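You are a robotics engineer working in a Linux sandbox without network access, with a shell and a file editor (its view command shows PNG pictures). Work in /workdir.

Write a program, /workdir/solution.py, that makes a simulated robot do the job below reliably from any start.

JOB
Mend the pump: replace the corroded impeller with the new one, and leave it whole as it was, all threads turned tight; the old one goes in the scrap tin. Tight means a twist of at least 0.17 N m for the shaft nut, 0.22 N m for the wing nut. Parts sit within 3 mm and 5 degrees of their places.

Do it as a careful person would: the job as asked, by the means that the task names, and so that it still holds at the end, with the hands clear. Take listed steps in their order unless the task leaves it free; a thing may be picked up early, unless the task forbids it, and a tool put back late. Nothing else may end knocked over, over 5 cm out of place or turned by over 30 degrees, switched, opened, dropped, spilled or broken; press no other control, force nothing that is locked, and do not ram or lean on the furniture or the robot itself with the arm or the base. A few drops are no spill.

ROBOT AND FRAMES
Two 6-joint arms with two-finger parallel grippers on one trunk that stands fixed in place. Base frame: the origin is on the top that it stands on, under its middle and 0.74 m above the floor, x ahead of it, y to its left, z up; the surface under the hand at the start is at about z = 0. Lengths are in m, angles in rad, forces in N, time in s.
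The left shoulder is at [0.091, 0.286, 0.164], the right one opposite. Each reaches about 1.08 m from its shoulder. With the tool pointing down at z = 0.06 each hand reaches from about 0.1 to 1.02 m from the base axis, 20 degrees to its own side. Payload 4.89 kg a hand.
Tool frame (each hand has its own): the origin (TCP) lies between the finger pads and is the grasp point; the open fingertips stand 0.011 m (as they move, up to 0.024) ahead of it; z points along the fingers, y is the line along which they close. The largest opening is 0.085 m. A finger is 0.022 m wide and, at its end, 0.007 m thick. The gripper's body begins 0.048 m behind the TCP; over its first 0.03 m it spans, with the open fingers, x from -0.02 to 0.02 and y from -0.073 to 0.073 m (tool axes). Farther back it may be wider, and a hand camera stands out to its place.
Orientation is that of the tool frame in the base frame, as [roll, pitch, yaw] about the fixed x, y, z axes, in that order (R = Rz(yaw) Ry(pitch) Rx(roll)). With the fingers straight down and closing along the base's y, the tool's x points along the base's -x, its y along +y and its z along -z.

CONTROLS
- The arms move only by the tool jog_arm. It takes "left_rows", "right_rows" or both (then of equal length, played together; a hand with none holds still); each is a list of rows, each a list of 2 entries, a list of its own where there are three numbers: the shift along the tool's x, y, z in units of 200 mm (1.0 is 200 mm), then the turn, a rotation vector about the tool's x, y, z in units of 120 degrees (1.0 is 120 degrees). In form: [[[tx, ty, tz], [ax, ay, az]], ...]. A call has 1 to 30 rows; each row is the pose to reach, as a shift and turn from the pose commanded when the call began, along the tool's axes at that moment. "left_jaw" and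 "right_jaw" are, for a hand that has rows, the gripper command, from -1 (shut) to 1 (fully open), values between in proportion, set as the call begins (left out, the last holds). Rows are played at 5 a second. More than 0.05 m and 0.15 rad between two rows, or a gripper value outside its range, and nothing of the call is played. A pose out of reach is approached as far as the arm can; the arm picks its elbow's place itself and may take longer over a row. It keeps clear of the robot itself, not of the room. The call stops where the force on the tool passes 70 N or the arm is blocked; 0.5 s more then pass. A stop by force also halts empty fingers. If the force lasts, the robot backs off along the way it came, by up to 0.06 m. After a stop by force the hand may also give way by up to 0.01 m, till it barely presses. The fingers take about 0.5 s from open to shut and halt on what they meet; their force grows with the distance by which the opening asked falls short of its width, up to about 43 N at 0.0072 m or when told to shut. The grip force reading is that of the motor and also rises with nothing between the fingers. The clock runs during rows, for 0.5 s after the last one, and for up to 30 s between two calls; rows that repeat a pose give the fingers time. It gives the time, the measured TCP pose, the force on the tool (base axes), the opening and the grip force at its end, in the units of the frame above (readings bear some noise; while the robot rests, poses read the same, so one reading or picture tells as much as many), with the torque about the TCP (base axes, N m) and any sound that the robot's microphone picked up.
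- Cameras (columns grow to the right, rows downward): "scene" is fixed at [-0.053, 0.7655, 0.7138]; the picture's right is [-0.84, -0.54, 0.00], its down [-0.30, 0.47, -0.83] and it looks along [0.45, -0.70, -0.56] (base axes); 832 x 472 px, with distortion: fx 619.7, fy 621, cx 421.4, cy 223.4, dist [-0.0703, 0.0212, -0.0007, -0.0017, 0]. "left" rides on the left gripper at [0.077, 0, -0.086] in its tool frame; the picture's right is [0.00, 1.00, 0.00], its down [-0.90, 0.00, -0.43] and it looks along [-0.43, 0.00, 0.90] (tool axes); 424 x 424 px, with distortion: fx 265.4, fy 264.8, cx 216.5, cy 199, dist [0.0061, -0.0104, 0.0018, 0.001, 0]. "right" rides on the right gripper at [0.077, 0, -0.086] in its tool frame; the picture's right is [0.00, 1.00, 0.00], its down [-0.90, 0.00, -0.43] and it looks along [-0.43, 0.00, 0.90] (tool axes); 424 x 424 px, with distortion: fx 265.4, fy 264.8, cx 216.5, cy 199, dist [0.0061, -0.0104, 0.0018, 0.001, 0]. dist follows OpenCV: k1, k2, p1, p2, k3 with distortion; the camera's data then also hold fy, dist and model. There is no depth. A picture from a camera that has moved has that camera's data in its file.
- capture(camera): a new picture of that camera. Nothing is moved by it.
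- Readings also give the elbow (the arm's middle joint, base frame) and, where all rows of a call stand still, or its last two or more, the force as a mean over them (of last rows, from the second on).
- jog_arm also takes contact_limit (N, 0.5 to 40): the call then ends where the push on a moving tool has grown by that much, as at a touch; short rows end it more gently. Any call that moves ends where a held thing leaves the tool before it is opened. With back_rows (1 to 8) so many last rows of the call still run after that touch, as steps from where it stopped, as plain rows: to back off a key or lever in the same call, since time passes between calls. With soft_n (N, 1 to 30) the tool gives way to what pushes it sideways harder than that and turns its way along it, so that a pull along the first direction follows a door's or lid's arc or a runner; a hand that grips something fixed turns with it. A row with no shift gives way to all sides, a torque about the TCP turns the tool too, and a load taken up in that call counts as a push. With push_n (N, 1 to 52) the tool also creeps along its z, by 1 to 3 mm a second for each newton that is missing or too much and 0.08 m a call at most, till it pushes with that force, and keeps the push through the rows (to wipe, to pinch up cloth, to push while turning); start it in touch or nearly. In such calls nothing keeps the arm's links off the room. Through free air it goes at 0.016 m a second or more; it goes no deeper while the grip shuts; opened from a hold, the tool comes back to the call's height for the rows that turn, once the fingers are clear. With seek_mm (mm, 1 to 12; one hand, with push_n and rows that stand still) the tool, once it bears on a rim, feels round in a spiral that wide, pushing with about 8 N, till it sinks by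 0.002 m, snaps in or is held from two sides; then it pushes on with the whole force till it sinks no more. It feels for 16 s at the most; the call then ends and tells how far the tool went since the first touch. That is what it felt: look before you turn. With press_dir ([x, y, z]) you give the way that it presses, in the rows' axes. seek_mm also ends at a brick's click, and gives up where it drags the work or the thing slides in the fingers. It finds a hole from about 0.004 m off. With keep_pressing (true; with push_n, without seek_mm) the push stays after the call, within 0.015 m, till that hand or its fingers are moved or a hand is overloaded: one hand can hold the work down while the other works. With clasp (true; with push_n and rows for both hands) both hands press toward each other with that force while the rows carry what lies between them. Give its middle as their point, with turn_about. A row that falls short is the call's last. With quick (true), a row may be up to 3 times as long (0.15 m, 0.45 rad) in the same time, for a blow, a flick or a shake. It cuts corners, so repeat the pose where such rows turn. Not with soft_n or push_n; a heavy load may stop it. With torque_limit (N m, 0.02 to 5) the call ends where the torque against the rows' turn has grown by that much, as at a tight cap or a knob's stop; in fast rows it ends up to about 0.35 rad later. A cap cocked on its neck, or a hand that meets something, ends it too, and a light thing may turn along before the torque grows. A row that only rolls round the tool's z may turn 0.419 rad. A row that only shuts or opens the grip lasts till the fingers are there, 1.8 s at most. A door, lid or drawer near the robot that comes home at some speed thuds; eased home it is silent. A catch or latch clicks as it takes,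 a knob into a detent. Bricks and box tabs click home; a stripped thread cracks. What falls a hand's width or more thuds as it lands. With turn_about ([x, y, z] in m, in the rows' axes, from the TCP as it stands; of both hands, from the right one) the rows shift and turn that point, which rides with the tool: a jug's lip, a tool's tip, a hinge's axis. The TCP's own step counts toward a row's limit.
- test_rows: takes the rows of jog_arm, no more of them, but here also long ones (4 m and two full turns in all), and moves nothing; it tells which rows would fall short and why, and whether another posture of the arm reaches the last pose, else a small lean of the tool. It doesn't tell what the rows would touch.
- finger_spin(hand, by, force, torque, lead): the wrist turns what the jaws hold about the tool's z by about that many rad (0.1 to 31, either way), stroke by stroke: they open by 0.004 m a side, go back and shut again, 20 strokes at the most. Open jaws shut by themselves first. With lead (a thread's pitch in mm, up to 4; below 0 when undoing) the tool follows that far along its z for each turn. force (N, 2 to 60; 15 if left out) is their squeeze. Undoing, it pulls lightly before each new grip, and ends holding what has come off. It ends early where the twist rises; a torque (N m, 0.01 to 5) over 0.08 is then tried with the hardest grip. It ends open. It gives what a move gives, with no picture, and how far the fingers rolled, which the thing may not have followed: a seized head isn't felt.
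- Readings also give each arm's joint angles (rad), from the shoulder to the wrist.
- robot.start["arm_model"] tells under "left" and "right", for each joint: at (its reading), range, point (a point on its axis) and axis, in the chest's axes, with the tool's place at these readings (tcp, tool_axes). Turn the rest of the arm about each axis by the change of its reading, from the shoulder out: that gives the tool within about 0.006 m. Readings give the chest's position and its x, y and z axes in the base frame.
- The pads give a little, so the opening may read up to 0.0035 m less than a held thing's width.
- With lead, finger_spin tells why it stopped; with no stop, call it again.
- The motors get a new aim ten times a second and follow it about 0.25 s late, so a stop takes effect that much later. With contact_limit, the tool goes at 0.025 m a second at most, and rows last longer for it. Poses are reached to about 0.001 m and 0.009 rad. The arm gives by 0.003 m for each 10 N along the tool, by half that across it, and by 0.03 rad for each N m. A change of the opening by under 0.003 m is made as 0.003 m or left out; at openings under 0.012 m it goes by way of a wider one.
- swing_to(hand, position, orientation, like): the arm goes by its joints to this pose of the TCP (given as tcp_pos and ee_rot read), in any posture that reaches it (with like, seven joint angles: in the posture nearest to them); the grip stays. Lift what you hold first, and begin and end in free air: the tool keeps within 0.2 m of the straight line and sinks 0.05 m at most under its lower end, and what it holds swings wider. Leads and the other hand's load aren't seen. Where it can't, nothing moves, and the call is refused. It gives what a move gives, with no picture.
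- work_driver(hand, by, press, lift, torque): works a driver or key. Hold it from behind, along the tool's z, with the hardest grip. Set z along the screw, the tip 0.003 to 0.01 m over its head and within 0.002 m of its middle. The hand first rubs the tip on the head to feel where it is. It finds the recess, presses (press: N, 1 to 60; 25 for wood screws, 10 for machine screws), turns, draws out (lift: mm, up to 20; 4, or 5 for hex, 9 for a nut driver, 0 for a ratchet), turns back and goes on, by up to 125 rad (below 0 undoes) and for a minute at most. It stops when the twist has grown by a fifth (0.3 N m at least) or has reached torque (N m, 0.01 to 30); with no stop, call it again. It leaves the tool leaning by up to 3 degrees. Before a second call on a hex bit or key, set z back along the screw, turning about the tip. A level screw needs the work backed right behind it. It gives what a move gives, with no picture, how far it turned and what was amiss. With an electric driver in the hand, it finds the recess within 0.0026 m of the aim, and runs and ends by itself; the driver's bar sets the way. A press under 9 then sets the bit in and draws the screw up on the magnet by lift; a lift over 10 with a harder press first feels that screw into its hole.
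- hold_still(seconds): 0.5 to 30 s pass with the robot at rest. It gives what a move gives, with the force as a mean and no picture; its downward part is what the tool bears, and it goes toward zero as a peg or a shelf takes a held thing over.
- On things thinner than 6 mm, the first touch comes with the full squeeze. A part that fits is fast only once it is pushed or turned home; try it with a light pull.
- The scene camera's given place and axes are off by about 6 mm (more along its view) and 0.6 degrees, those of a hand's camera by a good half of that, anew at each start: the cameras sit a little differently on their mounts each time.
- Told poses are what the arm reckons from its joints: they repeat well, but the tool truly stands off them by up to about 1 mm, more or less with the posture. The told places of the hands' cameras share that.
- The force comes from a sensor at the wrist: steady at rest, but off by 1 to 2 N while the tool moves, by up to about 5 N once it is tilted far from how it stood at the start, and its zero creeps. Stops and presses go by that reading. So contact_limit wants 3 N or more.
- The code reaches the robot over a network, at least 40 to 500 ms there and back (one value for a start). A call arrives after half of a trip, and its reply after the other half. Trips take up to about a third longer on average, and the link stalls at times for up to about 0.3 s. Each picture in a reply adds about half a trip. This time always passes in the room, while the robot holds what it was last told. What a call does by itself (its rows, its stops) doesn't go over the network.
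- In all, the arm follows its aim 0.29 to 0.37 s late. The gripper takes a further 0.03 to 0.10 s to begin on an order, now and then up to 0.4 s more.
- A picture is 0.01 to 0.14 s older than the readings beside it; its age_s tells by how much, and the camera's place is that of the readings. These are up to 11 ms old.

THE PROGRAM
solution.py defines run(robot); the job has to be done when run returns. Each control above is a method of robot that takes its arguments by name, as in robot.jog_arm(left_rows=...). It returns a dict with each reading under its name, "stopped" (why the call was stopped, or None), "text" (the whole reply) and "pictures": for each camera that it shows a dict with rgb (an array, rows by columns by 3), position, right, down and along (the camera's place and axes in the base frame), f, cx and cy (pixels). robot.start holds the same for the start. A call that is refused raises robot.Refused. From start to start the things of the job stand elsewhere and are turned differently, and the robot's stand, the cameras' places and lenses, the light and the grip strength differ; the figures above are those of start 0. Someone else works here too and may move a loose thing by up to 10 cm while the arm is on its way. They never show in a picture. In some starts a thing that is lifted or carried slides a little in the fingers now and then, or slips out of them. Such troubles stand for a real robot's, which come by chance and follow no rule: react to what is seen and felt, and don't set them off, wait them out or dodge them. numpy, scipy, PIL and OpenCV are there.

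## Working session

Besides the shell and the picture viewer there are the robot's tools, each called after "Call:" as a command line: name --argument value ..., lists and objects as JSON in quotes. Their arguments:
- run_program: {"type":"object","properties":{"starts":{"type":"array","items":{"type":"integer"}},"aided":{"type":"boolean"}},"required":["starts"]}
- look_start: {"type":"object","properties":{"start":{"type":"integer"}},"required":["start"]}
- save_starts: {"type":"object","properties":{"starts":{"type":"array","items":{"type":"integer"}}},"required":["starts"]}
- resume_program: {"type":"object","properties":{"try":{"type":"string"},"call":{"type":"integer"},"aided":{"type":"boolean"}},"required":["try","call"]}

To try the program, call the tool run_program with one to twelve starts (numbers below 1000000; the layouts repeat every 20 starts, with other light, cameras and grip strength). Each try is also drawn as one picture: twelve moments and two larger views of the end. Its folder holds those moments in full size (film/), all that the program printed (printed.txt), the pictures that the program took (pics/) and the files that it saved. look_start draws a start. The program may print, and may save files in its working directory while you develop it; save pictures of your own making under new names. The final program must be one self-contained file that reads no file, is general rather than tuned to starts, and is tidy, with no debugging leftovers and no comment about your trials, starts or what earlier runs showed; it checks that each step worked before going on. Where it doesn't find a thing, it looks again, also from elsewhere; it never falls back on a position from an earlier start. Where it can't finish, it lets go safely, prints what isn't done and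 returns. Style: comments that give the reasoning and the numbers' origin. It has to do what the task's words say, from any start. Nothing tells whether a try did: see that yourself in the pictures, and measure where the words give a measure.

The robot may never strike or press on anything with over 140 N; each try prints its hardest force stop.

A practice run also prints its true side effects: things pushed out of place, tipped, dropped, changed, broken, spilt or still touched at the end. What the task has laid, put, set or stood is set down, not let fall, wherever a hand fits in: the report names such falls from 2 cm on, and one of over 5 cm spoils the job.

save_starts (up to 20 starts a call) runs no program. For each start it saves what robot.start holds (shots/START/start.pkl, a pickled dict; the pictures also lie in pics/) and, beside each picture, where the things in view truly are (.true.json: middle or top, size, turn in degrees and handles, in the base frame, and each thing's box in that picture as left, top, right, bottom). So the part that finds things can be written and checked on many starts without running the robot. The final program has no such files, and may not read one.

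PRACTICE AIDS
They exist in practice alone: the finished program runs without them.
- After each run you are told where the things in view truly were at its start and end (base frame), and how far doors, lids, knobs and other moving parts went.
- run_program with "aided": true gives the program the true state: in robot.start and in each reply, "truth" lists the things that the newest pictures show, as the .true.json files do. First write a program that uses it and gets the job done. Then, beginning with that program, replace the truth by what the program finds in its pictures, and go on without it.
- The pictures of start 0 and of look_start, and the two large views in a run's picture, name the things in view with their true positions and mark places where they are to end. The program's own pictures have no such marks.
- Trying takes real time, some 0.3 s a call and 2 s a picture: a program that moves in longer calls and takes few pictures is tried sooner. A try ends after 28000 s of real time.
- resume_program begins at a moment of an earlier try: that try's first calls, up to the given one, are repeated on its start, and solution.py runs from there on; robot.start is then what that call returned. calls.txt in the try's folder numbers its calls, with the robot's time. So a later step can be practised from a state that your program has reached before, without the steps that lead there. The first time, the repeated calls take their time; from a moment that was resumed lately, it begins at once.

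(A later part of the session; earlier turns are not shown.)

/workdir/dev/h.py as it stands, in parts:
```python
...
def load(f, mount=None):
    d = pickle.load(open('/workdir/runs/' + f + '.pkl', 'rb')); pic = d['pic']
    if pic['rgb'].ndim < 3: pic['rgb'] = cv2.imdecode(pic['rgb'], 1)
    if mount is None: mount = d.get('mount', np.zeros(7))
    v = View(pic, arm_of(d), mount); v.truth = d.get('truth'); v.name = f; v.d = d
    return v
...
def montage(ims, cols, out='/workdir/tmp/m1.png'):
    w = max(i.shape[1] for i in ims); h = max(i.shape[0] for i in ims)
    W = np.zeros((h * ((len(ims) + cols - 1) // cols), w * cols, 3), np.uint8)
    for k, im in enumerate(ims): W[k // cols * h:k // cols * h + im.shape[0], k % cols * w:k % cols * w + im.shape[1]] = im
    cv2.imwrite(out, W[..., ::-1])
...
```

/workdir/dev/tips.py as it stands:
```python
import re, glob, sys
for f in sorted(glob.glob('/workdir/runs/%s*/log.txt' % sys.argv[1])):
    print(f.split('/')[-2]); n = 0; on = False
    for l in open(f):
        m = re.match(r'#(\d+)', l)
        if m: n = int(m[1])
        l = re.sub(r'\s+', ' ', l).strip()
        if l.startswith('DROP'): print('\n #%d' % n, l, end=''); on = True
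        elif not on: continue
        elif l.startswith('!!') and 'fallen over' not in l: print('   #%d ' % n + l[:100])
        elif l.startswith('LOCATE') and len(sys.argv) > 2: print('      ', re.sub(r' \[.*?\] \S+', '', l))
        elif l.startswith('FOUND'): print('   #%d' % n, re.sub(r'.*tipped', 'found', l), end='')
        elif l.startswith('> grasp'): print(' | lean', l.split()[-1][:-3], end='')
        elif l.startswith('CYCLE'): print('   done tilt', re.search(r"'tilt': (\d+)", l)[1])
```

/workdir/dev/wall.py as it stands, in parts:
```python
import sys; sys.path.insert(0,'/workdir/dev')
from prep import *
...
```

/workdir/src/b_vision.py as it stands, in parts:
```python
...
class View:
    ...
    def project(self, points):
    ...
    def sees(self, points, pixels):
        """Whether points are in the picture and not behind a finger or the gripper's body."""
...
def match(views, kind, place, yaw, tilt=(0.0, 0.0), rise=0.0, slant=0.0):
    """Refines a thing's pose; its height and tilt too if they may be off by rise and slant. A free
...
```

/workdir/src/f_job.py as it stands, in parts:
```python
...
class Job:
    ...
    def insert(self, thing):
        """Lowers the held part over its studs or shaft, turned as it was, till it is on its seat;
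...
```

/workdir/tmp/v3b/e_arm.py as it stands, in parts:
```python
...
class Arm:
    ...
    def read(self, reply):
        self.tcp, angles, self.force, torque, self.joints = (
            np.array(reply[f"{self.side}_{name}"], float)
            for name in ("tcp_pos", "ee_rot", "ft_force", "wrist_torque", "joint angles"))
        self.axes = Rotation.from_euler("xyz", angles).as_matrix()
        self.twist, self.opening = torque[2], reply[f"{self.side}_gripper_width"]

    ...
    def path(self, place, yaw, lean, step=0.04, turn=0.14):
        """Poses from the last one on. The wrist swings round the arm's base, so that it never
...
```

```bash
cd /workdir; python dev/tips.py 022_start13 v | cut -c1-220 | head -30; grep -n -E '^(LOCATE|FOUND|!!|SEE)' runs/022_start13/log.txt | sed -n 20,110p | sed -E 's/ +/ /g' | cut -c1-230
```

```text
022_start13

 #862 DROP shaft nut from [0.603 0.5 0.093]       LOCATE 0.92 t0 | 0.53 t180 | 0.31 t90
       LOCATE 0.93 t0 | 0.50 t180 | 0.23 t90
   #881 found 0 err [0. 0.6 0. ] tilt 0 | lean 0.0   done tilt 0
 | lean 0.6   #901 !! Setback: the fingers did not close on the wing nut 1
       LOCATE 0.45 t0 | 0.28 t90 | 0.24 t118
       LOCATE 0.43 t0 | 0.28 t90 | 0.24 t118
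   #918 found 0 err [-0.2 -0.2 0. ] tilt 0 | lean 0.0   done tilt 0
 | lean 0.6
 #942 DROP wing nut 2 from [0.493 0.487 0.047]       LOCATE 0.51 t90 | 0.45 t118 | 0.23 t0
       LOCATE 0.55 t90 | 0.41 t118 | 0.12 t0
   #961 found 90 err [ 3.2 -3.3 5. ] tilt 90 | lean -0.6   #967 !! Setback: stopped in row 3 (left hand): the held thing left the tool; the commanded pose is now th
       LOCATE 0.46 t0 | 0.31 t90 | 0.24 t118
       LOCATE 0.44 t0 | 0.28 t90 | 0.25 t118
   #984 found 0 err [-0.4 -0.3 0. ] tilt 0 | lean 0.0   done tilt 0
 | lean 0.6
 #1008 DROP shaft nut from [0.611 0.519 0.058]       LOCATE 0.91 t0 | 0.50 t180 | 0.25 t90
       LOCATE 0.90 t0 | 0.53 t180 | 0.26 t90
   #1027 found 0 err [0.2 0.4 0. ] tilt 0 | lean 0.0   done tilt 0
 | lean 0.6   #1051 !! Setback: stopped in row 15 (left hand): the arm was blocked (forearm on something outside); the c
 | lean 0.0   done tilt 0
306:FOUND <wing nut 3 [ 0.2559 -0.0903 0.0034] 0.914> [-0. 0.] fitted False tipped 90 err [ 20.9 -171.3 -18.6] tilt 0
312:SEE wing nut 3 False pic 226 agree 0.24 [ 0.2559 -0.0903 0.0034] 0.914 moved [0. 0.] err [ 20.9 -171.3 -18.6] dyaw -39.6 tilt 0
323:LOCATE 0.25 t0 [0.353 0.078 0.153] 0.34 | 0.28 t90 [ 0.255 -0.091 0.006] 0.97 | 0.28 t118 [ 0.145 -0.201 -0.003] 4.00
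333:LOCATE 0.19 t0 [0.364 0.15 0.159] 0.79 | 0.19 t90 [0.353 0.053 0.01 ] 2.78 | 0.17 t118 [0.352 0.054 0.012] 2.73
343:LOCATE 0.30 t90 [ 0.256 -0.09 -0.003] 1.00 | 0.28 t118 [ 0.259 -0.086 -0.003] 0.79 | 0.10 t0 [ 0.259 -0.084 0.02 ] 1.02
352:LOCATE 0.26 t90 [ 0.153 -0.193 0.002] -2.26 | 0.21 t118 [ 0.152 -0.192 -0.001] -2.20 | 0.10 t0 [ 0.145 -0.192 0.013] -0.13
373:LOCATE 0.25 t0 [0.491 0.485 0.001] 2.17 | 0.32 t118 [ 0.272 0.372 -0.001] 1.34 | 0.26 t90 [ 0.25 -0.088 0.002] 0.54
383:LOCATE 0.13 t0 [0.494 0.486 0.002] 1.12 | 0.17 t90 [ 0.496 0.487 -0.001] 0.09 | 0.13 t118 [0.496 0.487 0.005] 0.09
392:LOCATE 0.21 t118 [ 0.263 0.341 -0.002] 3.55 | 0.15 t90 [ 0.276 0.361 -0.006] 1.19 | 0.10 t0 [0.293 0.358 0.026] 1.35
393:FOUND <wing nut 3 [ 0.2562 -0.0896 0. ] 0.998> [-0. 0.] fitted False tipped 90 err [ 21.2 -170.6 -22. ] tilt 0
398:SEE wing nut 3 False pic 295 agree 0.23 [ 0.2562 -0.0896 0. ] 0.998 moved [0. 0.] err [ 21.2 -170.6 -22. ] dyaw -34.8 tilt 0
409:LOCATE 0.27 t0 [0.369 0.103 0.139] 0.24 | 0.28 t90 [ 0.254 -0.09 0.005] 0.91 | 0.28 t118 [ 0.258 -0.086 -0.003] 0.78
419:LOCATE 0.17 t0 [0.264 0.191 0.182] 1.37 | 0.14 t90 [0.388 0.124 0.003] 2.01 | 0.07 t118 [ 0.396 0.129 -0.001] 1.80
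429:LOCATE 0.31 t90 [ 0.256 -0.09 0.002] 0.91 | 0.28 t118 [ 0.258 -0.087 0. ] 0.82 | 0.09 t0 [ 0.257 -0.088 0.005] 1.74
450:LOCATE 0.33 t118 [ 0.273 0.373 -0.003] 1.37 | 0.22 t0 [0.49 0.485 0.003] -0.12 | 0.28 t90 [ 0.252 -0.089 0.003] 0.45
460:LOCATE 0.22 t118 [ 0.263 0.341 -0.003] 3.59 | 0.11 t0 [0.24 0.357 0.005] 2.04 | 0.15 t90 [ 0.266 0.339 -0.001] -1.11
469:LOCATE 0.16 t0 [0.493 0.493 0.021] 1.61 | 0.16 t90 [ 0.497 0.486 -0.001] 3.43 | 0.06 t118 [0.499 0.487 0.001] 0.68
470:FOUND <wing nut 3 [ 0.2555 -0.0903 0.0022] 0.912> [-0. 0.] fitted False tipped 90 err [ 20.5 -171.3 -19.8] tilt 0
475:SEE wing nut 3 True pic 357 agree 0.25 [ 0.2529 -0.0884 0.0022] 0.929 moved [-2.6 1.9] err [ 17.9 -169.4 -19.8] dyaw -38.8 tilt 0
479:!! Setback: the hand met something on its way
493:LOCATE 0.23 t0 [0.31 0.069 0.138] 1.06 | 0.30 t90 [ 0.255 -0.09 0.002] 0.94 | 0.24 t118 [ 0.139 -0.197 -0.003] -2.18
503:LOCATE 0.23 t0 [0.267 0.204 0.182] -0.31 | 0.19 t118 [ 0.284 0.028 -0.001] -1.61 | 0.15 t90 [0.285 0.055 0.005] 1.51
513:LOCATE 0.27 t90 [ 0.254 -0.09 0.004] 0.96 | 0.27 t118 [ 0.258 -0.084 -0.002] 0.73 | 0.08 t0 [ 0.255 -0.085 0.005] 2.41
522:LOCATE 0.29 t118 [ 0.149 -0.19 0.005] 3.76 | 0.25 t90 [ 0.153 -0.192 -0.001] -2.02 | 0.12 t0 [ 0.15 -0.186 0.032] -0.17
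543:LOCATE 0.33 t118 [ 0.272 0.371 -0.001] 1.28 | 0.22 t0 [0.49 0.486 0. ] -0.12 | 0.27 t90 [ 0.25 -0.088 0.004] 0.63
553:LOCATE 0.20 t118 [ 0.263 0.341 -0.002] 3.54 | 0.15 t90 [0.243 0.33 0. ] -1.26 | 0.11 t0 [0.241 0.357 0.005] 2.06
562:LOCATE 0.12 t0 [ 0.491 0.488 -0. ] 1.25 | 0.15 t90 [ 0.498 0.487 -0.002] 3.47 | 0.06 t118 [0.476 0.503 0.001] 1.36
563:FOUND <wing nut 3 [0.267 0.2037 0.1818] -0.311> [0. 0.] fitted False tipped 0 err [ 32. 122.7 159.8] tilt 0
569:SEE wing nut 3 False pic 429 agree 0.14 [0.267 0.2037 0.1818] -0.311 moved [0. 0.] err [ 32. 122.7 159.8] dyaw -19.8 tilt 0
580:LOCATE 0.32 t0 [0.235 0.081 0.019] -1.54 | 0.28 t118 [ 0.216 0.308 -0.006] 1.99 | 0.25 t90 [ 0.287 0.307 -0.005] 1.73
589:LOCATE 0.24 t0 [0.376 0.152 0.144] 0.92 | 0.19 t90 [0.227 0.085 0.005] -1.88 | 0.16 t118 [ 0.224 0.08 -0.001] -1.76
599:LOCATE 0.25 t118 [ 0.216 0.307 -0.006] 1.98 | 0.14 t0 [0.226 0.269 0.013] -1.33 | 0.18 t90 [ 0.232 0.268 -0.008] -0.09
609:LOCATE 0.23 t90 [ 0.289 0.306 -0.007] 1.72 | 0.21 t118 [ 0.288 0.307 -0.005] 1.78 | 0.13 t0 [0.292 0.316 0.015] -1.07
630:LOCATE 0.23 t0 [0.763 0.114 0.03 ] -1.90 | 0.32 t118 [ 0.273 0.371 -0.001] 1.26 | 0.27 t90 [ 0.252 -0.088 0.004] 0.55
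640:LOCATE 0.14 t0 [0.768 0.105 0.033] 0.88 | 0.07 t118 [0.764 0.091 0. ] -1.85 | 0.07 t90 [0.721 0.133 0. ] -0.08
650:LOCATE 0.21 t118 [ 0.264 0.341 -0.003] -2.69 | 0.16 t90 [0.242 0.331 0.001] -1.31 | 0.10 t0 [0.294 0.359 0.023] -0.75
661:LOCATE 0.29 t90 [ 0.255 -0.09 0.002] 0.93 | 0.28 t118 [ 0.259 -0.087 -0.002] 0.74 | 0.10 t0 [ 0.259 -0.083 0.021] 1.01
662:FOUND <wing nut 3 [0.3756 0.1523 0.1444] 0.917> [-0. 0.] fitted False tipped 0 err [140.6 71.3 122.4] tilt 0
666:SEE wing nut 3 False pic 507 agree 0.16 [0.3756 0.1523 0.1444] 0.917 moved [0. 0.] err [140.6 71.3 122.4] dyaw -39.5 tilt 0
677:LOCATE 0.33 t118 [0.215 0.019 0. ] -2.04 | 0.20 t0 [ 0.333 -0. 0.02 ] 2.44 | 0.27 t90 [ 0.218 0.019 -0.002] -0.62
687:LOCATE 0.12 t90 [0.22 0.055 0.004] 2.76 | 0.08 t0 [0.215 0.057 0.029] -0.64 | 0.11 t118 [0.22 0.056 0.005] 2.82
697:LOCATE 0.13 t0 [ 0.331 -0.004 0.024] 1.71 | 0.07 t118 [ 0.294 -0.033 -0.003] -0.61 | 0.06 t90 [ 0.302 0.034 -0.008] 4.07
707:LOCATE 0.13 t118 [0.22 0.055 0.004] 2.57 | 0.08 t0 [0.213 0.058 0.024] -0.60 | 0.09 t90 [0.22 0.055 0.007] 2.52
728:LOCATE 0.27 t0 [0.764 0.115 0.028] 1.35 | 0.31 t118 [ 0.273 0.371 -0.001] 1.26 | 0.28 t90 [ 0.252 -0.089 0.002] 0.32
738:LOCATE 0.10 t0 [0.769 0.105 0.033] 1.04 | 0.08 t90 [ 0.722 0.134 -0.001] -0.06 | 0.05 t118 [0.764 0.091 0. ] -1.81
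748:LOCATE 0.19 t118 [ 0.275 0.36 -0.003] 1.11 | 0.18 t90 [ 0.276 0.372 -0.004] 0.96 | 0.11 t0 [0.294 0.359 0.025] 2.38
759:LOCATE 0.31 t90 [ 0.256 -0.09 0.002] 0.90 | 0.29 t118 [ 0.258 -0.088 -0. ] 0.79 | 0.08 t0 [ 0.256 -0.081 0.018] 1.71
760:FOUND <wing nut 3 [ 0.2556 -0.0899 0. ] 0.901> [-0. 0.] fitted False tipped 90 err [ 20.6 -170.9 -22. ] tilt 0
764:SEE wing nut 3 False pic 586 agree 0.32 [ 0.2556 -0.0899 0. ] 0.901 moved [0. 0.] err [ 20.6 -170.9 -22. ] dyaw -40.4 tilt 0
775:LOCATE 0.33 t0 [0.305 0.063 0.145] 1.15 | 0.29 t118 [ 0.146 -0.199 0. ] 4.05 | 0.26 t90 [ 0.255 -0.091 0.003] 0.97
785:LOCATE 0.24 t0 [0.246 0.225 0.128] -0.36 | 0.19 t118 [ 0.287 0.035 -0.002] -1.60 | 0.05 t90 [ 0.288 0.031 -0. ] -1.64
795:LOCATE 0.25 t90 [ 0.153 -0.19 0.002] 3.95 | 0.23 t118 [ 0.153 -0.192 0.002] -1.97 | 0.11 t0 [ 0.151 -0.188 0.029] -0.26
804:LOCATE 0.31 t90 [ 0.257 -0.091 -0.003] 0.82 | 0.27 t118 [ 0.258 -0.087 -0.003] 0.68 | 0.09 t0 [ 0.258 -0.083 0.022] 1.23
825:LOCATE 0.33 t118 [ 0.273 0.371 -0.003] 1.29 | 0.21 t0 [0.49 0.485 0.001] -0.16 | 0.28 t90 [ 0.253 -0.089 -0. ] 0.30
835:LOCATE 0.20 t118 [ 0.263 0.34 -0.002] 3.53 | 0.18 t90 [ 0.276 0.373 -0.002] 0.92 | 0.11 t0 [0.24 0.358 0.005] 2.03
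844:LOCATE 0.13 t0 [0.483 0.494 0.028] 1.09 | 0.16 t90 [ 0.498 0.488 -0.001] 3.90 | 0.09 t118 [ 0.502 0.49 -0.001] 0.80
845:FOUND <wing nut 3 [0.2456 0.2249 0.1278] -0.362> [-0. -0.] fitted False tipped 0 err [ 10.6 143.9 105.8] tilt 0
850:SEE wing nut 3 False pic 655 agree 0.19 [0.2456 0.2249 0.1278] -0.362 moved [0. 0.] err [ 10.6 143.9 105.8] dyaw -22.8 tilt 0
861:LOCATE 0.30 t0 [0.235 0.08 0.02 ] -1.54 | 0.26 t90 [ 0.263 0.267 -0.004] -2.20 | 0.20 t118 [ 0.265 0.266 -0.002] -1.55
870:LOCATE 0.24 t0 [0.376 0.152 0.143] 0.94 | 0.17 t90 [0.223 0.053 0.003] 2.59 | 0.15 t118 [0.227 0.109 0.005] -1.96
880:LOCATE 0.19 t0 [0.379 0.144 0.13 ] -0.89 | 0.22 t118 [ 0.288 0.308 -0.005] 1.79 | 0.15 t90 [0.23 0.265 0.006] -1.50
890:LOCATE 0.30 t0 [0.365 0.15 0.157] -0.95 | 0.22 t90 [0.271 0.254 0.002] -1.93 | 0.17 t118 [ 0.271 0.264 -0.002] -0.68
891:FOUND <wing nut 3 [0.3648 0.15 0.1572] -0.952> [0. 0.] fitted False tipped 0 err [129.8 69. 135.2] tilt 0
895:SEE wing nut 3 True pic 689 agree 0.24 [0.3642 0.1495 0.1572] -1.394 moved [-0.6 -0.5] err [129.2 68.5 135.2] dyaw 8.2 tilt 0
898:SEE wing nut 3 True pic 691 agree 0.21 [0.3673 0.1505 0.1572] -2.431 moved [3.1 1. ] err [132.3 69.5 135.2] dyaw 38.7 tilt 0
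901:SEE wing nut 3 False pic 693 agree 0.18 [0.3673 0.1505 0.1572] -2.431 moved [0. 0.] err [132.3 69.5 135.2] dyaw 38.7 tilt 0
912:LOCATE 0.29 t118 [0.222 0.018 0. ] -2.07 | 0.17 t0 [0.273 0.08 0.142] -2.90 | 0.21 t90 [0.221 0.019 0.003] -1.93
922:LOCATE 0.13 t118 [0.219 0.056 0.006] -3.61 | 0.12 t90 [ 0.224 0.056 -0. ] -3.25 | 0.07 t0 [0.215 0.057 0.03 ] -3.78
932:LOCATE 0.24 t0 [0.235 0.081 0.02 ] -1.53 | 0.15 t90 [ 0.278 0.056 -0.004] -5.06 | 0.11 t118 [0.279 0.056 0. ] -5.65
942:LOCATE 0.10 t0 [0.242 0.054 0.016] -3.57 | 0.12 t90 [0.22 0.055 0.004] -3.53 | 0.12 t118 [0.219 0.056 0.006] -3.60
963:LOCATE 0.28 t0 [0.763 0.116 0.03 ] -1.74 | 0.30 t118 [ 0.273 0.374 -0.004] -4.85 | 0.27 t90 [ 0.252 -0.089 0. ] 0.21
973:LOCATE 0.12 t0 [0.767 0.107 0.033] -2.05 | 0.11 t118 [0.728 0.142 0.003] -5.34 | 0.07 t90 [0.722 0.135 0. ] 0.04
983:LOCATE 0.21 t118 [ 0.263 0.341 -0.002] -2.74 | 0.11 t0 [0.294 0.359 0.024] -3.90 | 0.14 t90 [0.293 0.345 0.001] -3.03
994:LOCATE 0.30 t90 [ 0.254 -0.09 0.004] -5.35 | 0.28 t118 [ 0.259 -0.087 -0.004] -5.56 | 0.08 t0 [ 0.253 -0.084 0.032] -1.78
995:FOUND <wing nut 3 [0.2351 0.0807 0.0197] -1.534> [0. 0.] fitted False tipped 0 err [ 0.1 -0.3 -2.3] tilt 0
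1000:SEE wing nut 3 True pic 773 agree 0.62 [0.2376 0.0808 0.0197] -1.481 moved [2.5 0.1] err [ 2.6 -0.2 -2.3] dyaw 3.2 tilt 0
1006:SEE wing nut 3 True pic 777 agree 0.57 [0.2449 0.0812 0.0197] -1.557 moved [7.3 0.4] err [ 8.9 1.2 -2.3] dyaw -2.2 tilt 1
1020:SEE wing nut 3 True pic 787 agree 0.65 [0.6225 0.2732 0. ] 2.953 moved [ 2.3 12.3] err [0.5 0.2 0. ] dyaw 0.2 tilt 0
1028:SEE cover True pic 790 agree 0.74 [0.2902 0.1501 0.155 ] -0.007 moved [0.2 0.3] err [-0.8 0.1 0. ] dyaw -0.4 tilt 0
1034:SEE cover True pic 794 agree 0.63 [0.2903 0.1498 0.155 ] -0.007 moved [ 0.1 -0.3] err [ 0.3 -0.2 0. ] dyaw -0.4 tilt 0
1047:SEE cover True pic 803 agree 0.88 [0.3507 0.3499 0. ] -0.002 moved [ 0.4 -0.1] err [-0.3 -0.1 0. ] dyaw -0.1 tilt 0
1055:SEE diffuser plate True pic 806 agree 0.85 [0.29 0.1503 0.1485] -0.001 moved [0. 0.5] err [0. 0.3 0.5] dyaw -0.0 tilt 0
1061:SEE diffuser plate True pic 810 agree 0.77 [0.2903 0.15 0.1485] -0.001 moved [ 0.3 -0.3] err [0.3 0. 0.5] dyaw -0.0 tilt 0
1074:SEE diffuser plate True pic 819 agree 0.89 [0.4605 0.2293 0. ] -0.261 moved [ 0. -0.3] err [0.5 0.3 0. ] dyaw 0.1 tilt 0
1082:SEE shaft nut True pic 822 agree 0.93 [0.2899 0.1501 0.157 ] -0.001 moved [-0.1 0.3] err [-0.1 0.1 0. ] dyaw -0.0 tilt 0
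1088:SEE shaft nut True pic 826 agree 0.66 [0.2897 0.1497 0.157 ] -0.001 moved [-0.3 -0.1] err [-0.3 -0.3 0. ] dyaw -0.0 tilt 0
1123:SEE shaft nut True pic 852 agree 0.91 [0.6206 0.4907 0. ] 1.767 moved [0. 0.2] err [-0.4 0.7 0. ] dyaw 32.2 tilt 0
1127:SEE shaft nut True pic 855 agree 0.73 [0.6203 0.4908 0. ] 1.767 moved [-0.3 0. ] err [-0.7 0.8 0. ] dyaw 32.2 tilt 0
1133:SEE shaft nut True pic 859 agree 0.46 [0.6206 0.4913 0. ] 1.767 moved [0.2 0.5] err [0.6 1.3 0. ] dyaw 31.2 tilt 0
1153:LOCATE 0.92 t0 [0.607 0.563 0.001] 1.48 | 0.53 t180 [ 0.607 0.563 -0.003] 1.48 | 0.31 t90 [ 0.607 0.563 -0.001] 1.11
1162:LOCATE 0.93 t0 [0.607 0.564 0.001] 1.48 | 0.50 t180 [ 0.607 0.564 -0.004] 1.48 | 0.23 t90 [ 0.608 0.566 -0.002] 0.96
```

```bash
cd /workdir; cat > dev/hover.py <<'E'
import re, glob, numpy as np, collections
S = collections.defaultdict(list)
for f in sorted(glob.glob('/workdir/runs/01[4-9]*/log.txt') + glob.glob('/workdir/runs/02*/log.txt')):
    ctx = None; tip = {}; grasp = False
    for l in open(f):
        m = re.match(r'> (\w+)', l)
        if m and m[1] in ('pick_up', 'grasp', 'set_down', 'hover_at_pump', 'check_hold', 'confirm', 'scrap', 'lay_down', 'lift_out'): ctx = m[1]; lean = l.split()[-1] if ctx == 'grasp' else ''
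        m = re.match(r'FOUND <(.*?) \[.*tipped (\d+)', l)
        if m: tip[m[1]] = m[2]
        if l.startswith('> stand_up'): tip = {}
        m = re.match(r'SEE (.*?) (True|False) pic (\d+) agree (\S+).*?moved \[(.*?)\](?: err \[(.*?)\] dyaw \S+ tilt (\S+))?', l)
        if m and ctx == 'pick_up':
            err = np.array(m[6].split(), float) if m[6] else None
            true = (np.linalg.norm(err[:2]) < 7) if err is not None else None
            S[(re.sub(r' \d', '', m[1]), tip.get(m[1], '0'), true)].append((float(m[4]), f.split('/')[-2], m[3]))
for k in sorted(S, key=str):
    a = sorted(S[k]); print(k, len(a), [x[0] for x in a[:8]], '...', [x[0] for x in a[-5:]], a[0][1:], a[-1][1:])
E
python dev/hover.py | cut -c1-230; python - <<'E'
import sys; sys.path.insert(0,'/workdir/dev')
from h import *
import re
L = open('/workdir/runs/022_start13/log.txt').read().split('\n')
def caps(upto, n): return [int(m[1]) for l in L[:upto] for m in [re.match(r'#(\d+) t=\S+ capture', l)] if m][-n:]
ims = []
for line in (580, 589, 932):
    for c in caps(line, 3):
        v = load('022_start13/%03d' % c); im = v.rgb.copy(); p = v.project(np.array([0.235, 0.081, 0.03])); cv2.circle(im, tuple(int(x) for x in p), 22, (255, 0, 0), 1); cv2.putText(im, '%d %s' % (c, np.round(v.tcp, 2)), (2, 12), 0, 0.45, (255, 255, 0)); ims.append(im)
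montage(ims, 3)
E
```

```text
('corroded impeller', '0', np.False_) 5 [0.39, 0.4, 0.46, 0.46, 0.5] ... [0.39, 0.4, 0.46, 0.46, 0.5] ('018_start92', '653') ('018_start92', '659')
('cover', '0', None) 12 [0.1, 0.86, 0.87, 0.88, 0.88, 0.89, 0.89, 0.9] ... [0.9, 0.9, 0.9, 0.91, 0.92] ('020_start108', '341') ('020_start101', '358')
('cover', '0', np.True_) 37 [0.76, 0.78, 0.8, 0.85, 0.85, 0.85, 0.86, 0.87] ... [0.91, 0.91, 0.91, 0.92, 0.92] ('015_start50', '336') ('017_start63', '338')
('diffuser plate', '0', None) 11 [0.81, 0.84, 0.86, 0.86, 0.86, 0.87, 0.89, 0.93] ... [0.89, 0.93, 0.93, 0.93, 0.94] ('020_start108', '325') ('020_start110', '313')
('diffuser plate', '0', np.False_) 1 [0.02] ... [0.02] ('014_start31', '407') ('014_start31', '407')
('diffuser plate', '0', np.True_) 44 [0.79, 0.82, 0.82, 0.82, 0.83, 0.83, 0.84, 0.85] ... [0.93, 0.93, 0.94, 0.95, 0.95] ('017_start60', '339') ('017_start63', '322')
('new impeller', '0', None) 15 [0.75, 0.76, 0.76, 0.78, 0.79, 0.79, 0.8, 0.8] ... [0.82, 0.82, 0.83, 0.83, 0.83] ('020_start103', '244') ('020_start111', '247')
('new impeller', '0', np.False_) 4 [0.04, 0.05, 0.1, 0.89] ... [0.04, 0.05, 0.1, 0.89] ('014_start33', '253') ('017_start60', '262')
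('new impeller', '0', np.True_) 65 [0.71, 0.73, 0.74, 0.74, 0.76, 0.76, 0.76, 0.76] ... [0.84, 0.84, 0.84, 0.88, 0.88] ('014_start23', '246') ('017_start65', '245')
('shaft nut', '0', None) 23 [0.03, 0.05, 0.72, 0.77, 0.78, 0.79, 0.8, 0.83] ... [0.94, 0.94, 0.95, 0.95, 0.95] ('020_start104', '263') ('020_start106', '613')
('shaft nut', '0', np.False_) 4 [0.06, 0.07, 0.08, 0.4] ... [0.06, 0.07, 0.08, 0.4] ('017_start65', '279') ('018_start82', '435')
('shaft nut', '0', np.True_) 85 [0.34, 0.49, 0.55, 0.56, 0.59, 0.62, 0.64, 0.65] ... [0.9, 0.91, 0.91, 0.93, 0.94] ('018_start82', '385') ('014_start28', '353')
('shaft nut', '180', np.True_) 28 [0.84, 0.84, 0.87, 0.89, 0.89, 0.9, 0.94, 0.95] ... [0.96, 0.97, 0.97, 0.97, 0.97] ('022_start15', '444') ('021_start6', '546')
('shaft nut', '90', np.True_) 17 [0.44, 0.44, 0.45, 0.48, 0.51, 0.52, 0.54, 0.54] ... [0.6, 0.61, 0.62, 0.63, 0.67] ('022_start7', '318') ('022_start12', '352')
('wing nut', '0', None) 32 [0.54, 0.56, 0.57, 0.58, 0.59, 0.62, 0.62, 0.62] ... [0.69, 0.69, 0.7, 0.7, 0.7] ('020_start103', '407') ('020_start109', '441')
('wing nut', '0', np.False_) 10 [0.03, 0.04, 0.14, 0.16, 0.18, 0.19, 0.21, 0.24] ... [0.19, 0.21, 0.24, 0.28, 0.28] ('017_start66', '439') ('022_start4', '512')
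('wing nut', '0', np.True_) 170 [0.51, 0.51, 0.52, 0.52, 0.52, 0.53, 0.53, 0.53] ... [0.71, 0.71, 0.71, 0.73, 0.74] ('014_start26', '449') ('014_start34', '487')
('wing nut', '118', np.True_) 9 [0.63, 0.63, 0.64, 0.65, 0.66, 0.66, 0.67, 0.67] ... [0.66, 0.66, 0.67, 0.67, 0.7] ('022_start4', '362') ('022_start4', '655')
('wing nut', '90', np.False_) 4 [0.23, 0.24, 0.25, 0.32] ... [0.23, 0.24, 0.25, 0.32] ('022_start13', '295') ('022_start13', '586')
('wing nut', '90', np.True_) 6 [0.3, 0.33, 0.65, 0.74, 0.74, 0.77] ... [0.33, 0.65, 0.74, 0.74, 0.77] ('022_start4', '479') ('022_start7', '395')
```

View /workdir/tmp/m1.png

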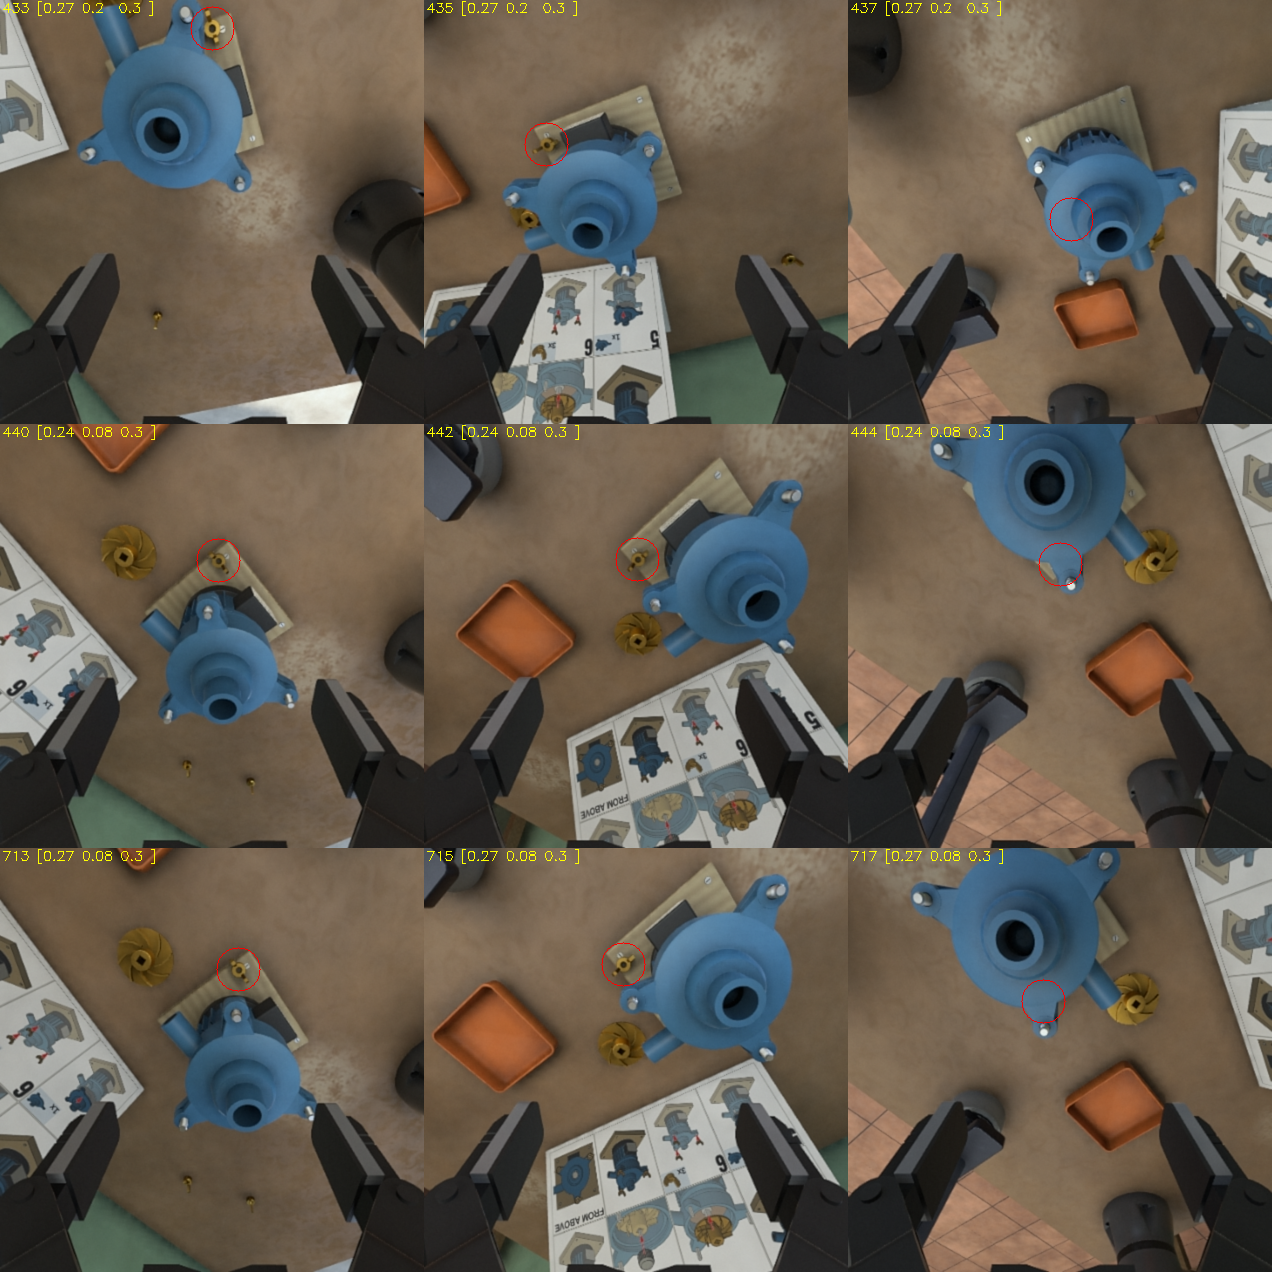

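```bash
cd /workdir; cat > dev/t43.py <<'E'
import sys; sys.path.insert(0,'/workdir/dev')
from h import *
import re, os
def brass(v):
    r, g, b = np.moveaxis(v.image + 10, -1, 0)
    return (g - b) / (g + b) - np.abs(r - g) / (r + g)
ims = []; rows = []
for d in sorted(glob.glob('/workdir/runs/01[4-8]_start*') + glob.glob('/workdir/runs/022_start*')):
    run = d.split('/')[-1]; fs = sorted(glob.glob(d + '/[0-9]*.pkl'), key=lambda f: int(f.split('/')[-1][:-4]))
    vals = []; far = []; area = []
    for f in fs[:9] + fs[13::7][:14]:
        v = load(run + '/' + f.split('/')[-1][:-4]); B = brass(v)
        D = cv2.dilate(B, np.ones((5, 5), np.uint8))
        for t in v.truth or []:
            if t['name'] != 'wing nut': continue
            c = np.array(t['centre']); p = v.project(c)
            if v.sees(c, p):
                dist = np.linalg.norm(c - v.place); rad = max(int(0.009 / dist * 265), 3); x, y = np.round(p).astype(int)
                (far if dist > 0.3 else vals).append(B[max(y - rad, 0):y + rad + 1, max(x - rad, 0):x + rad + 1].max())
        area.append(np.percentile(B, [50, 90, 97]))
    print(run, 'near', np.round(np.percentile(vals, [10, 50]), 2) if vals else None, 'far', np.round(np.percentile(far, [10, 30, 50]), 2) if far else None, 'image pct', np.round(np.median(area, 0), 2), np.round(np.max(area, 0), 2))
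E
python dev/t43.py | cut -c1-150
```

```text
014_start20 near [0.33 0.35] far [0.19 0.21 0.23] image pct [0.01 0.03 0.05] [0.02 0.06 0.23]
014_start21 near [0.35 0.38] far [0.17 0.24 0.27] image pct [0.01 0.04 0.06] [0.03 0.06 0.08]
014_start23 near [0.32 0.38] far [0.16 0.2  0.21] image pct [0.03 0.04 0.06] [0.03 0.06 0.27]
014_start24 near [0.3  0.33] far [0.18 0.21 0.24] image pct [0.   0.02 0.05] [0.02 0.05 0.27]
014_start26 near [0.32 0.38] far [0.19 0.21 0.24] image pct [0.01 0.03 0.06] [0.02 0.08 0.1 ]
014_start28 near [0.24 0.31] far [0.1  0.14 0.17] image pct [0.   0.03 0.05] [0.02 0.04 0.26]
014_start31 near [0.37 0.38] far [0.18 0.21 0.22] image pct [0.01 0.07 0.1 ] [0.02 0.11 0.26]
014_start33 near [0.32 0.36] far [0.19 0.2  0.23] image pct [0.01 0.03 0.05] [0.01 0.05 0.26]
014_start34 near [0.27 0.32] far [0.16 0.19 0.21] image pct [-0.02  0.01  0.03] [-0.    0.02  0.11]
014_start35 near [0.36 0.38] far [0.18 0.2  0.23] image pct [0.01 0.04 0.06] [0.02 0.05 0.07]
014_start37 near [0.31 0.36] far [0.16 0.2  0.23] image pct [0.02 0.04 0.06] [0.03 0.05 0.07]
014_start39 near [0.36 0.37] far [0.15 0.19 0.22] image pct [0.02 0.05 0.07] [0.03 0.07 0.1 ]
015_start40 near [0.28 0.32] far [0.13 0.18 0.2 ] image pct [0.01 0.02 0.05] [0.01 0.04 0.08]
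015_start41 near [0.35 0.36] far [0.2  0.24 0.27] image pct [0.02 0.05 0.07] [0.03 0.08 0.09]
015_start42 near [0.33 0.35] far [0.19 0.22 0.24] image pct [0.01 0.04 0.06] [0.03 0.05 0.26]
015_start43 near [0.32 0.34] far [0.18 0.19 0.21] image pct [0.01 0.03 0.05] [0.02 0.04 0.14]
015_start44 near [0.33 0.34] far [0.18 0.22 0.25] image pct [0.03 0.05 0.08] [0.04 0.06 0.27]
015_start46 near [0.33 0.39] far [0.19 0.2  0.23] image pct [-0.02  0.05  0.06] [0.02 0.05 0.07]
015_start47 near [0.31 0.32] far [0.18 0.19 0.21] image pct [0.01 0.04 0.06] [0.03 0.05 0.07]
015_start49 near [0.29 0.33] far [0.15 0.19 0.24] image pct [0.01 0.03 0.06] [0.02 0.06 0.27]
015_start50 near [0.27 0.37] far [0.04 0.18 0.23] image pct [0.01 0.04 0.06] [0.02 0.06 0.25]
015_start53 near [0.32 0.35] far [0.15 0.2  0.22] image pct [0.03 0.05 0.07] [0.04 0.07 0.22]
015_start56 near [0.34 0.37] far [0.21 0.23 0.25] image pct [0.02 0.04 0.06] [0.02 0.05 0.1 ]
015_start57 near [0.32 0.35] far [0.17 0.21 0.24] image pct [0.01 0.04 0.06] [0.02 0.05 0.07]
016_start70 near [0.3  0.36] far [0.08 0.17 0.18] image pct [0.02 0.05 0.07] [0.03 0.06 0.26]
016_start72 near [0.29 0.36] far [0.16 0.19 0.24] image pct [0.   0.03 0.05] [0.01 0.05 0.24]
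017_start60 near [0.33 0.36] far [0.18 0.19 0.21] image pct [0.02 0.04 0.06] [0.02 0.05 0.23]
017_start61 near [0.36 0.4 ] far [0.22 0.25 0.28] image pct [0.   0.03 0.05] [0.01 0.05 0.25]
017_start63 near [0.34 0.39] far [0.16 0.25 0.27] image pct [0.02 0.05 0.07] [0.04 0.07 0.1 ]
017_start65 near [0.28 0.31] far [0.1  0.18 0.21] image pct [-0.02  0.01  0.04] [-0.01  0.04  0.23]
017_start66 near [0.33 0.36] far [0.21 0.23 0.24] image pct [0.01 0.04 0.06] [0.02 0.06 0.09]
017_start68 near [0.34 0.38] far [0.18 0.2  0.23] image pct [0.02 0.04 0.06] [0.03 0.05 0.08]
017_start71 near [0.29 0.34] far [0.16 0.18 0.19] image pct [-0.02  0.01  0.03] [-0.01  0.02  0.1 ]
017_start74 near [0.35 0.35] far [0.18 0.2  0.21] image pct [0.   0.02 0.05] [0.01 0.05 0.14]
017_start75 near [0.31 0.36] far [0.15 0.2  0.21] image pct [0.02 0.05 0.07] [0.03 0.07 0.11]
017_start77 near [0.3  0.35] far [0.17 0.18 0.19] image pct [0.01 0.03 0.06] [0.01 0.04 0.07]
017_start78 near [0.35 0.36] far [0.2  0.21 0.22] image pct [0.01 0.03 0.05] [0.01 0.05 0.08]
017_start79 near [0.28 0.32] far [0.1  0.15 0.18] image pct [-0.01  0.02  0.04] [0.   0.04 0.06]
018_start80 near [0.32 0.36] far [0.18 0.2  0.21] image pct [-0.01  0.01  0.04] [-0.    0.03  0.25]
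018_start82 near [0.4 0.4] far [0.18 0.24 0.28] image pct [0.01 0.03 0.06] [0.02 0.05 0.07]
018_start84 near [0.28 0.32] far [0.17 0.2  0.22] image pct [0.01 0.03 0.05] [0.01 0.04 0.07]
018_start87 near [0.37 0.37] far [0.22 0.24 0.27] image pct [0.02 0.04 0.07] [0.03 0.06 0.27]
018_start89 near [0.35 0.37] far [0.2  0.25 0.28] image pct [0.01 0.04 0.06] [0.03 0.06 0.27]
018_start91 near [0.28 0.34] far [0.19 0.22 0.26] image pct [0.   0.03 0.05] [0.02 0.05 0.24]
018_start92 near [0.36 0.36] far [0.13 0.23 0.27] image pct [0.02 0.05 0.07] [0.04 0.07 0.08]
018_start93 near [0.33 0.35] far [0.18 0.22 0.23] image pct [0.   0.03 0.05] [0.01 0.04 0.24]
022_start1 near [0.32 0.38] far [0.15 0.23 0.27] image pct [0.02 0.04 0.07] [0.03 0.07 0.09]
022_start11 near [0.33 0.34] far [0.16 0.21 0.25] image pct [-0.    0.03  0.04] [0.   0.04 0.06]
022_start12 near [0.33 0.37] far [0.18 0.22 0.25] image pct [0.03 0.06 0.08] [0.04 0.08 0.26]
022_start13 near [0.36 0.37] far [0.22 0.25 0.27] image pct [0.02 0.04 0.06] [0.03 0.05 0.27]
022_start15 near [0.3  0.34] far [0.12 0.17 0.2 ] image pct [0.01 0.03 0.05] [0.02 0.05 0.07]
022_start17 near [0.31 0.35] far [0.18 0.21 0.23] image pct [0.02 0.04 0.07] [0.03 0.06 0.09]
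022_start19 near [0.36 0.37] far [0.16 0.18 0.22] image pct [0.02 0.04 0.06] [0.03 0.04 0.08]
022_start2 near [0.33 0.35] far [0.19 0.2  0.23] image pct [0.   0.02 0.05] [0.01 0.04 0.18]
022_start4 near [0.3  0.34] far [0.17 0.17 0.19] image pct [-0.    0.01  0.04] [0.01 0.04 0.08]
022_start6 near [0.3  0.34] far [0.16 0.19 0.21] image pct [-0.01  0.01  0.04] [-0.    0.05  0.21]
022_start7 near [0.32 0.36] far [0.2  0.23 0.27] image pct [0.   0.03 0.06] [0.02 0.05 0.07]
022_start9 near [0.31 0.34] far [0.18 0.22 0.23] image pct [-0.01  0.02  0.04] [-0.    0.03  0.07]
```

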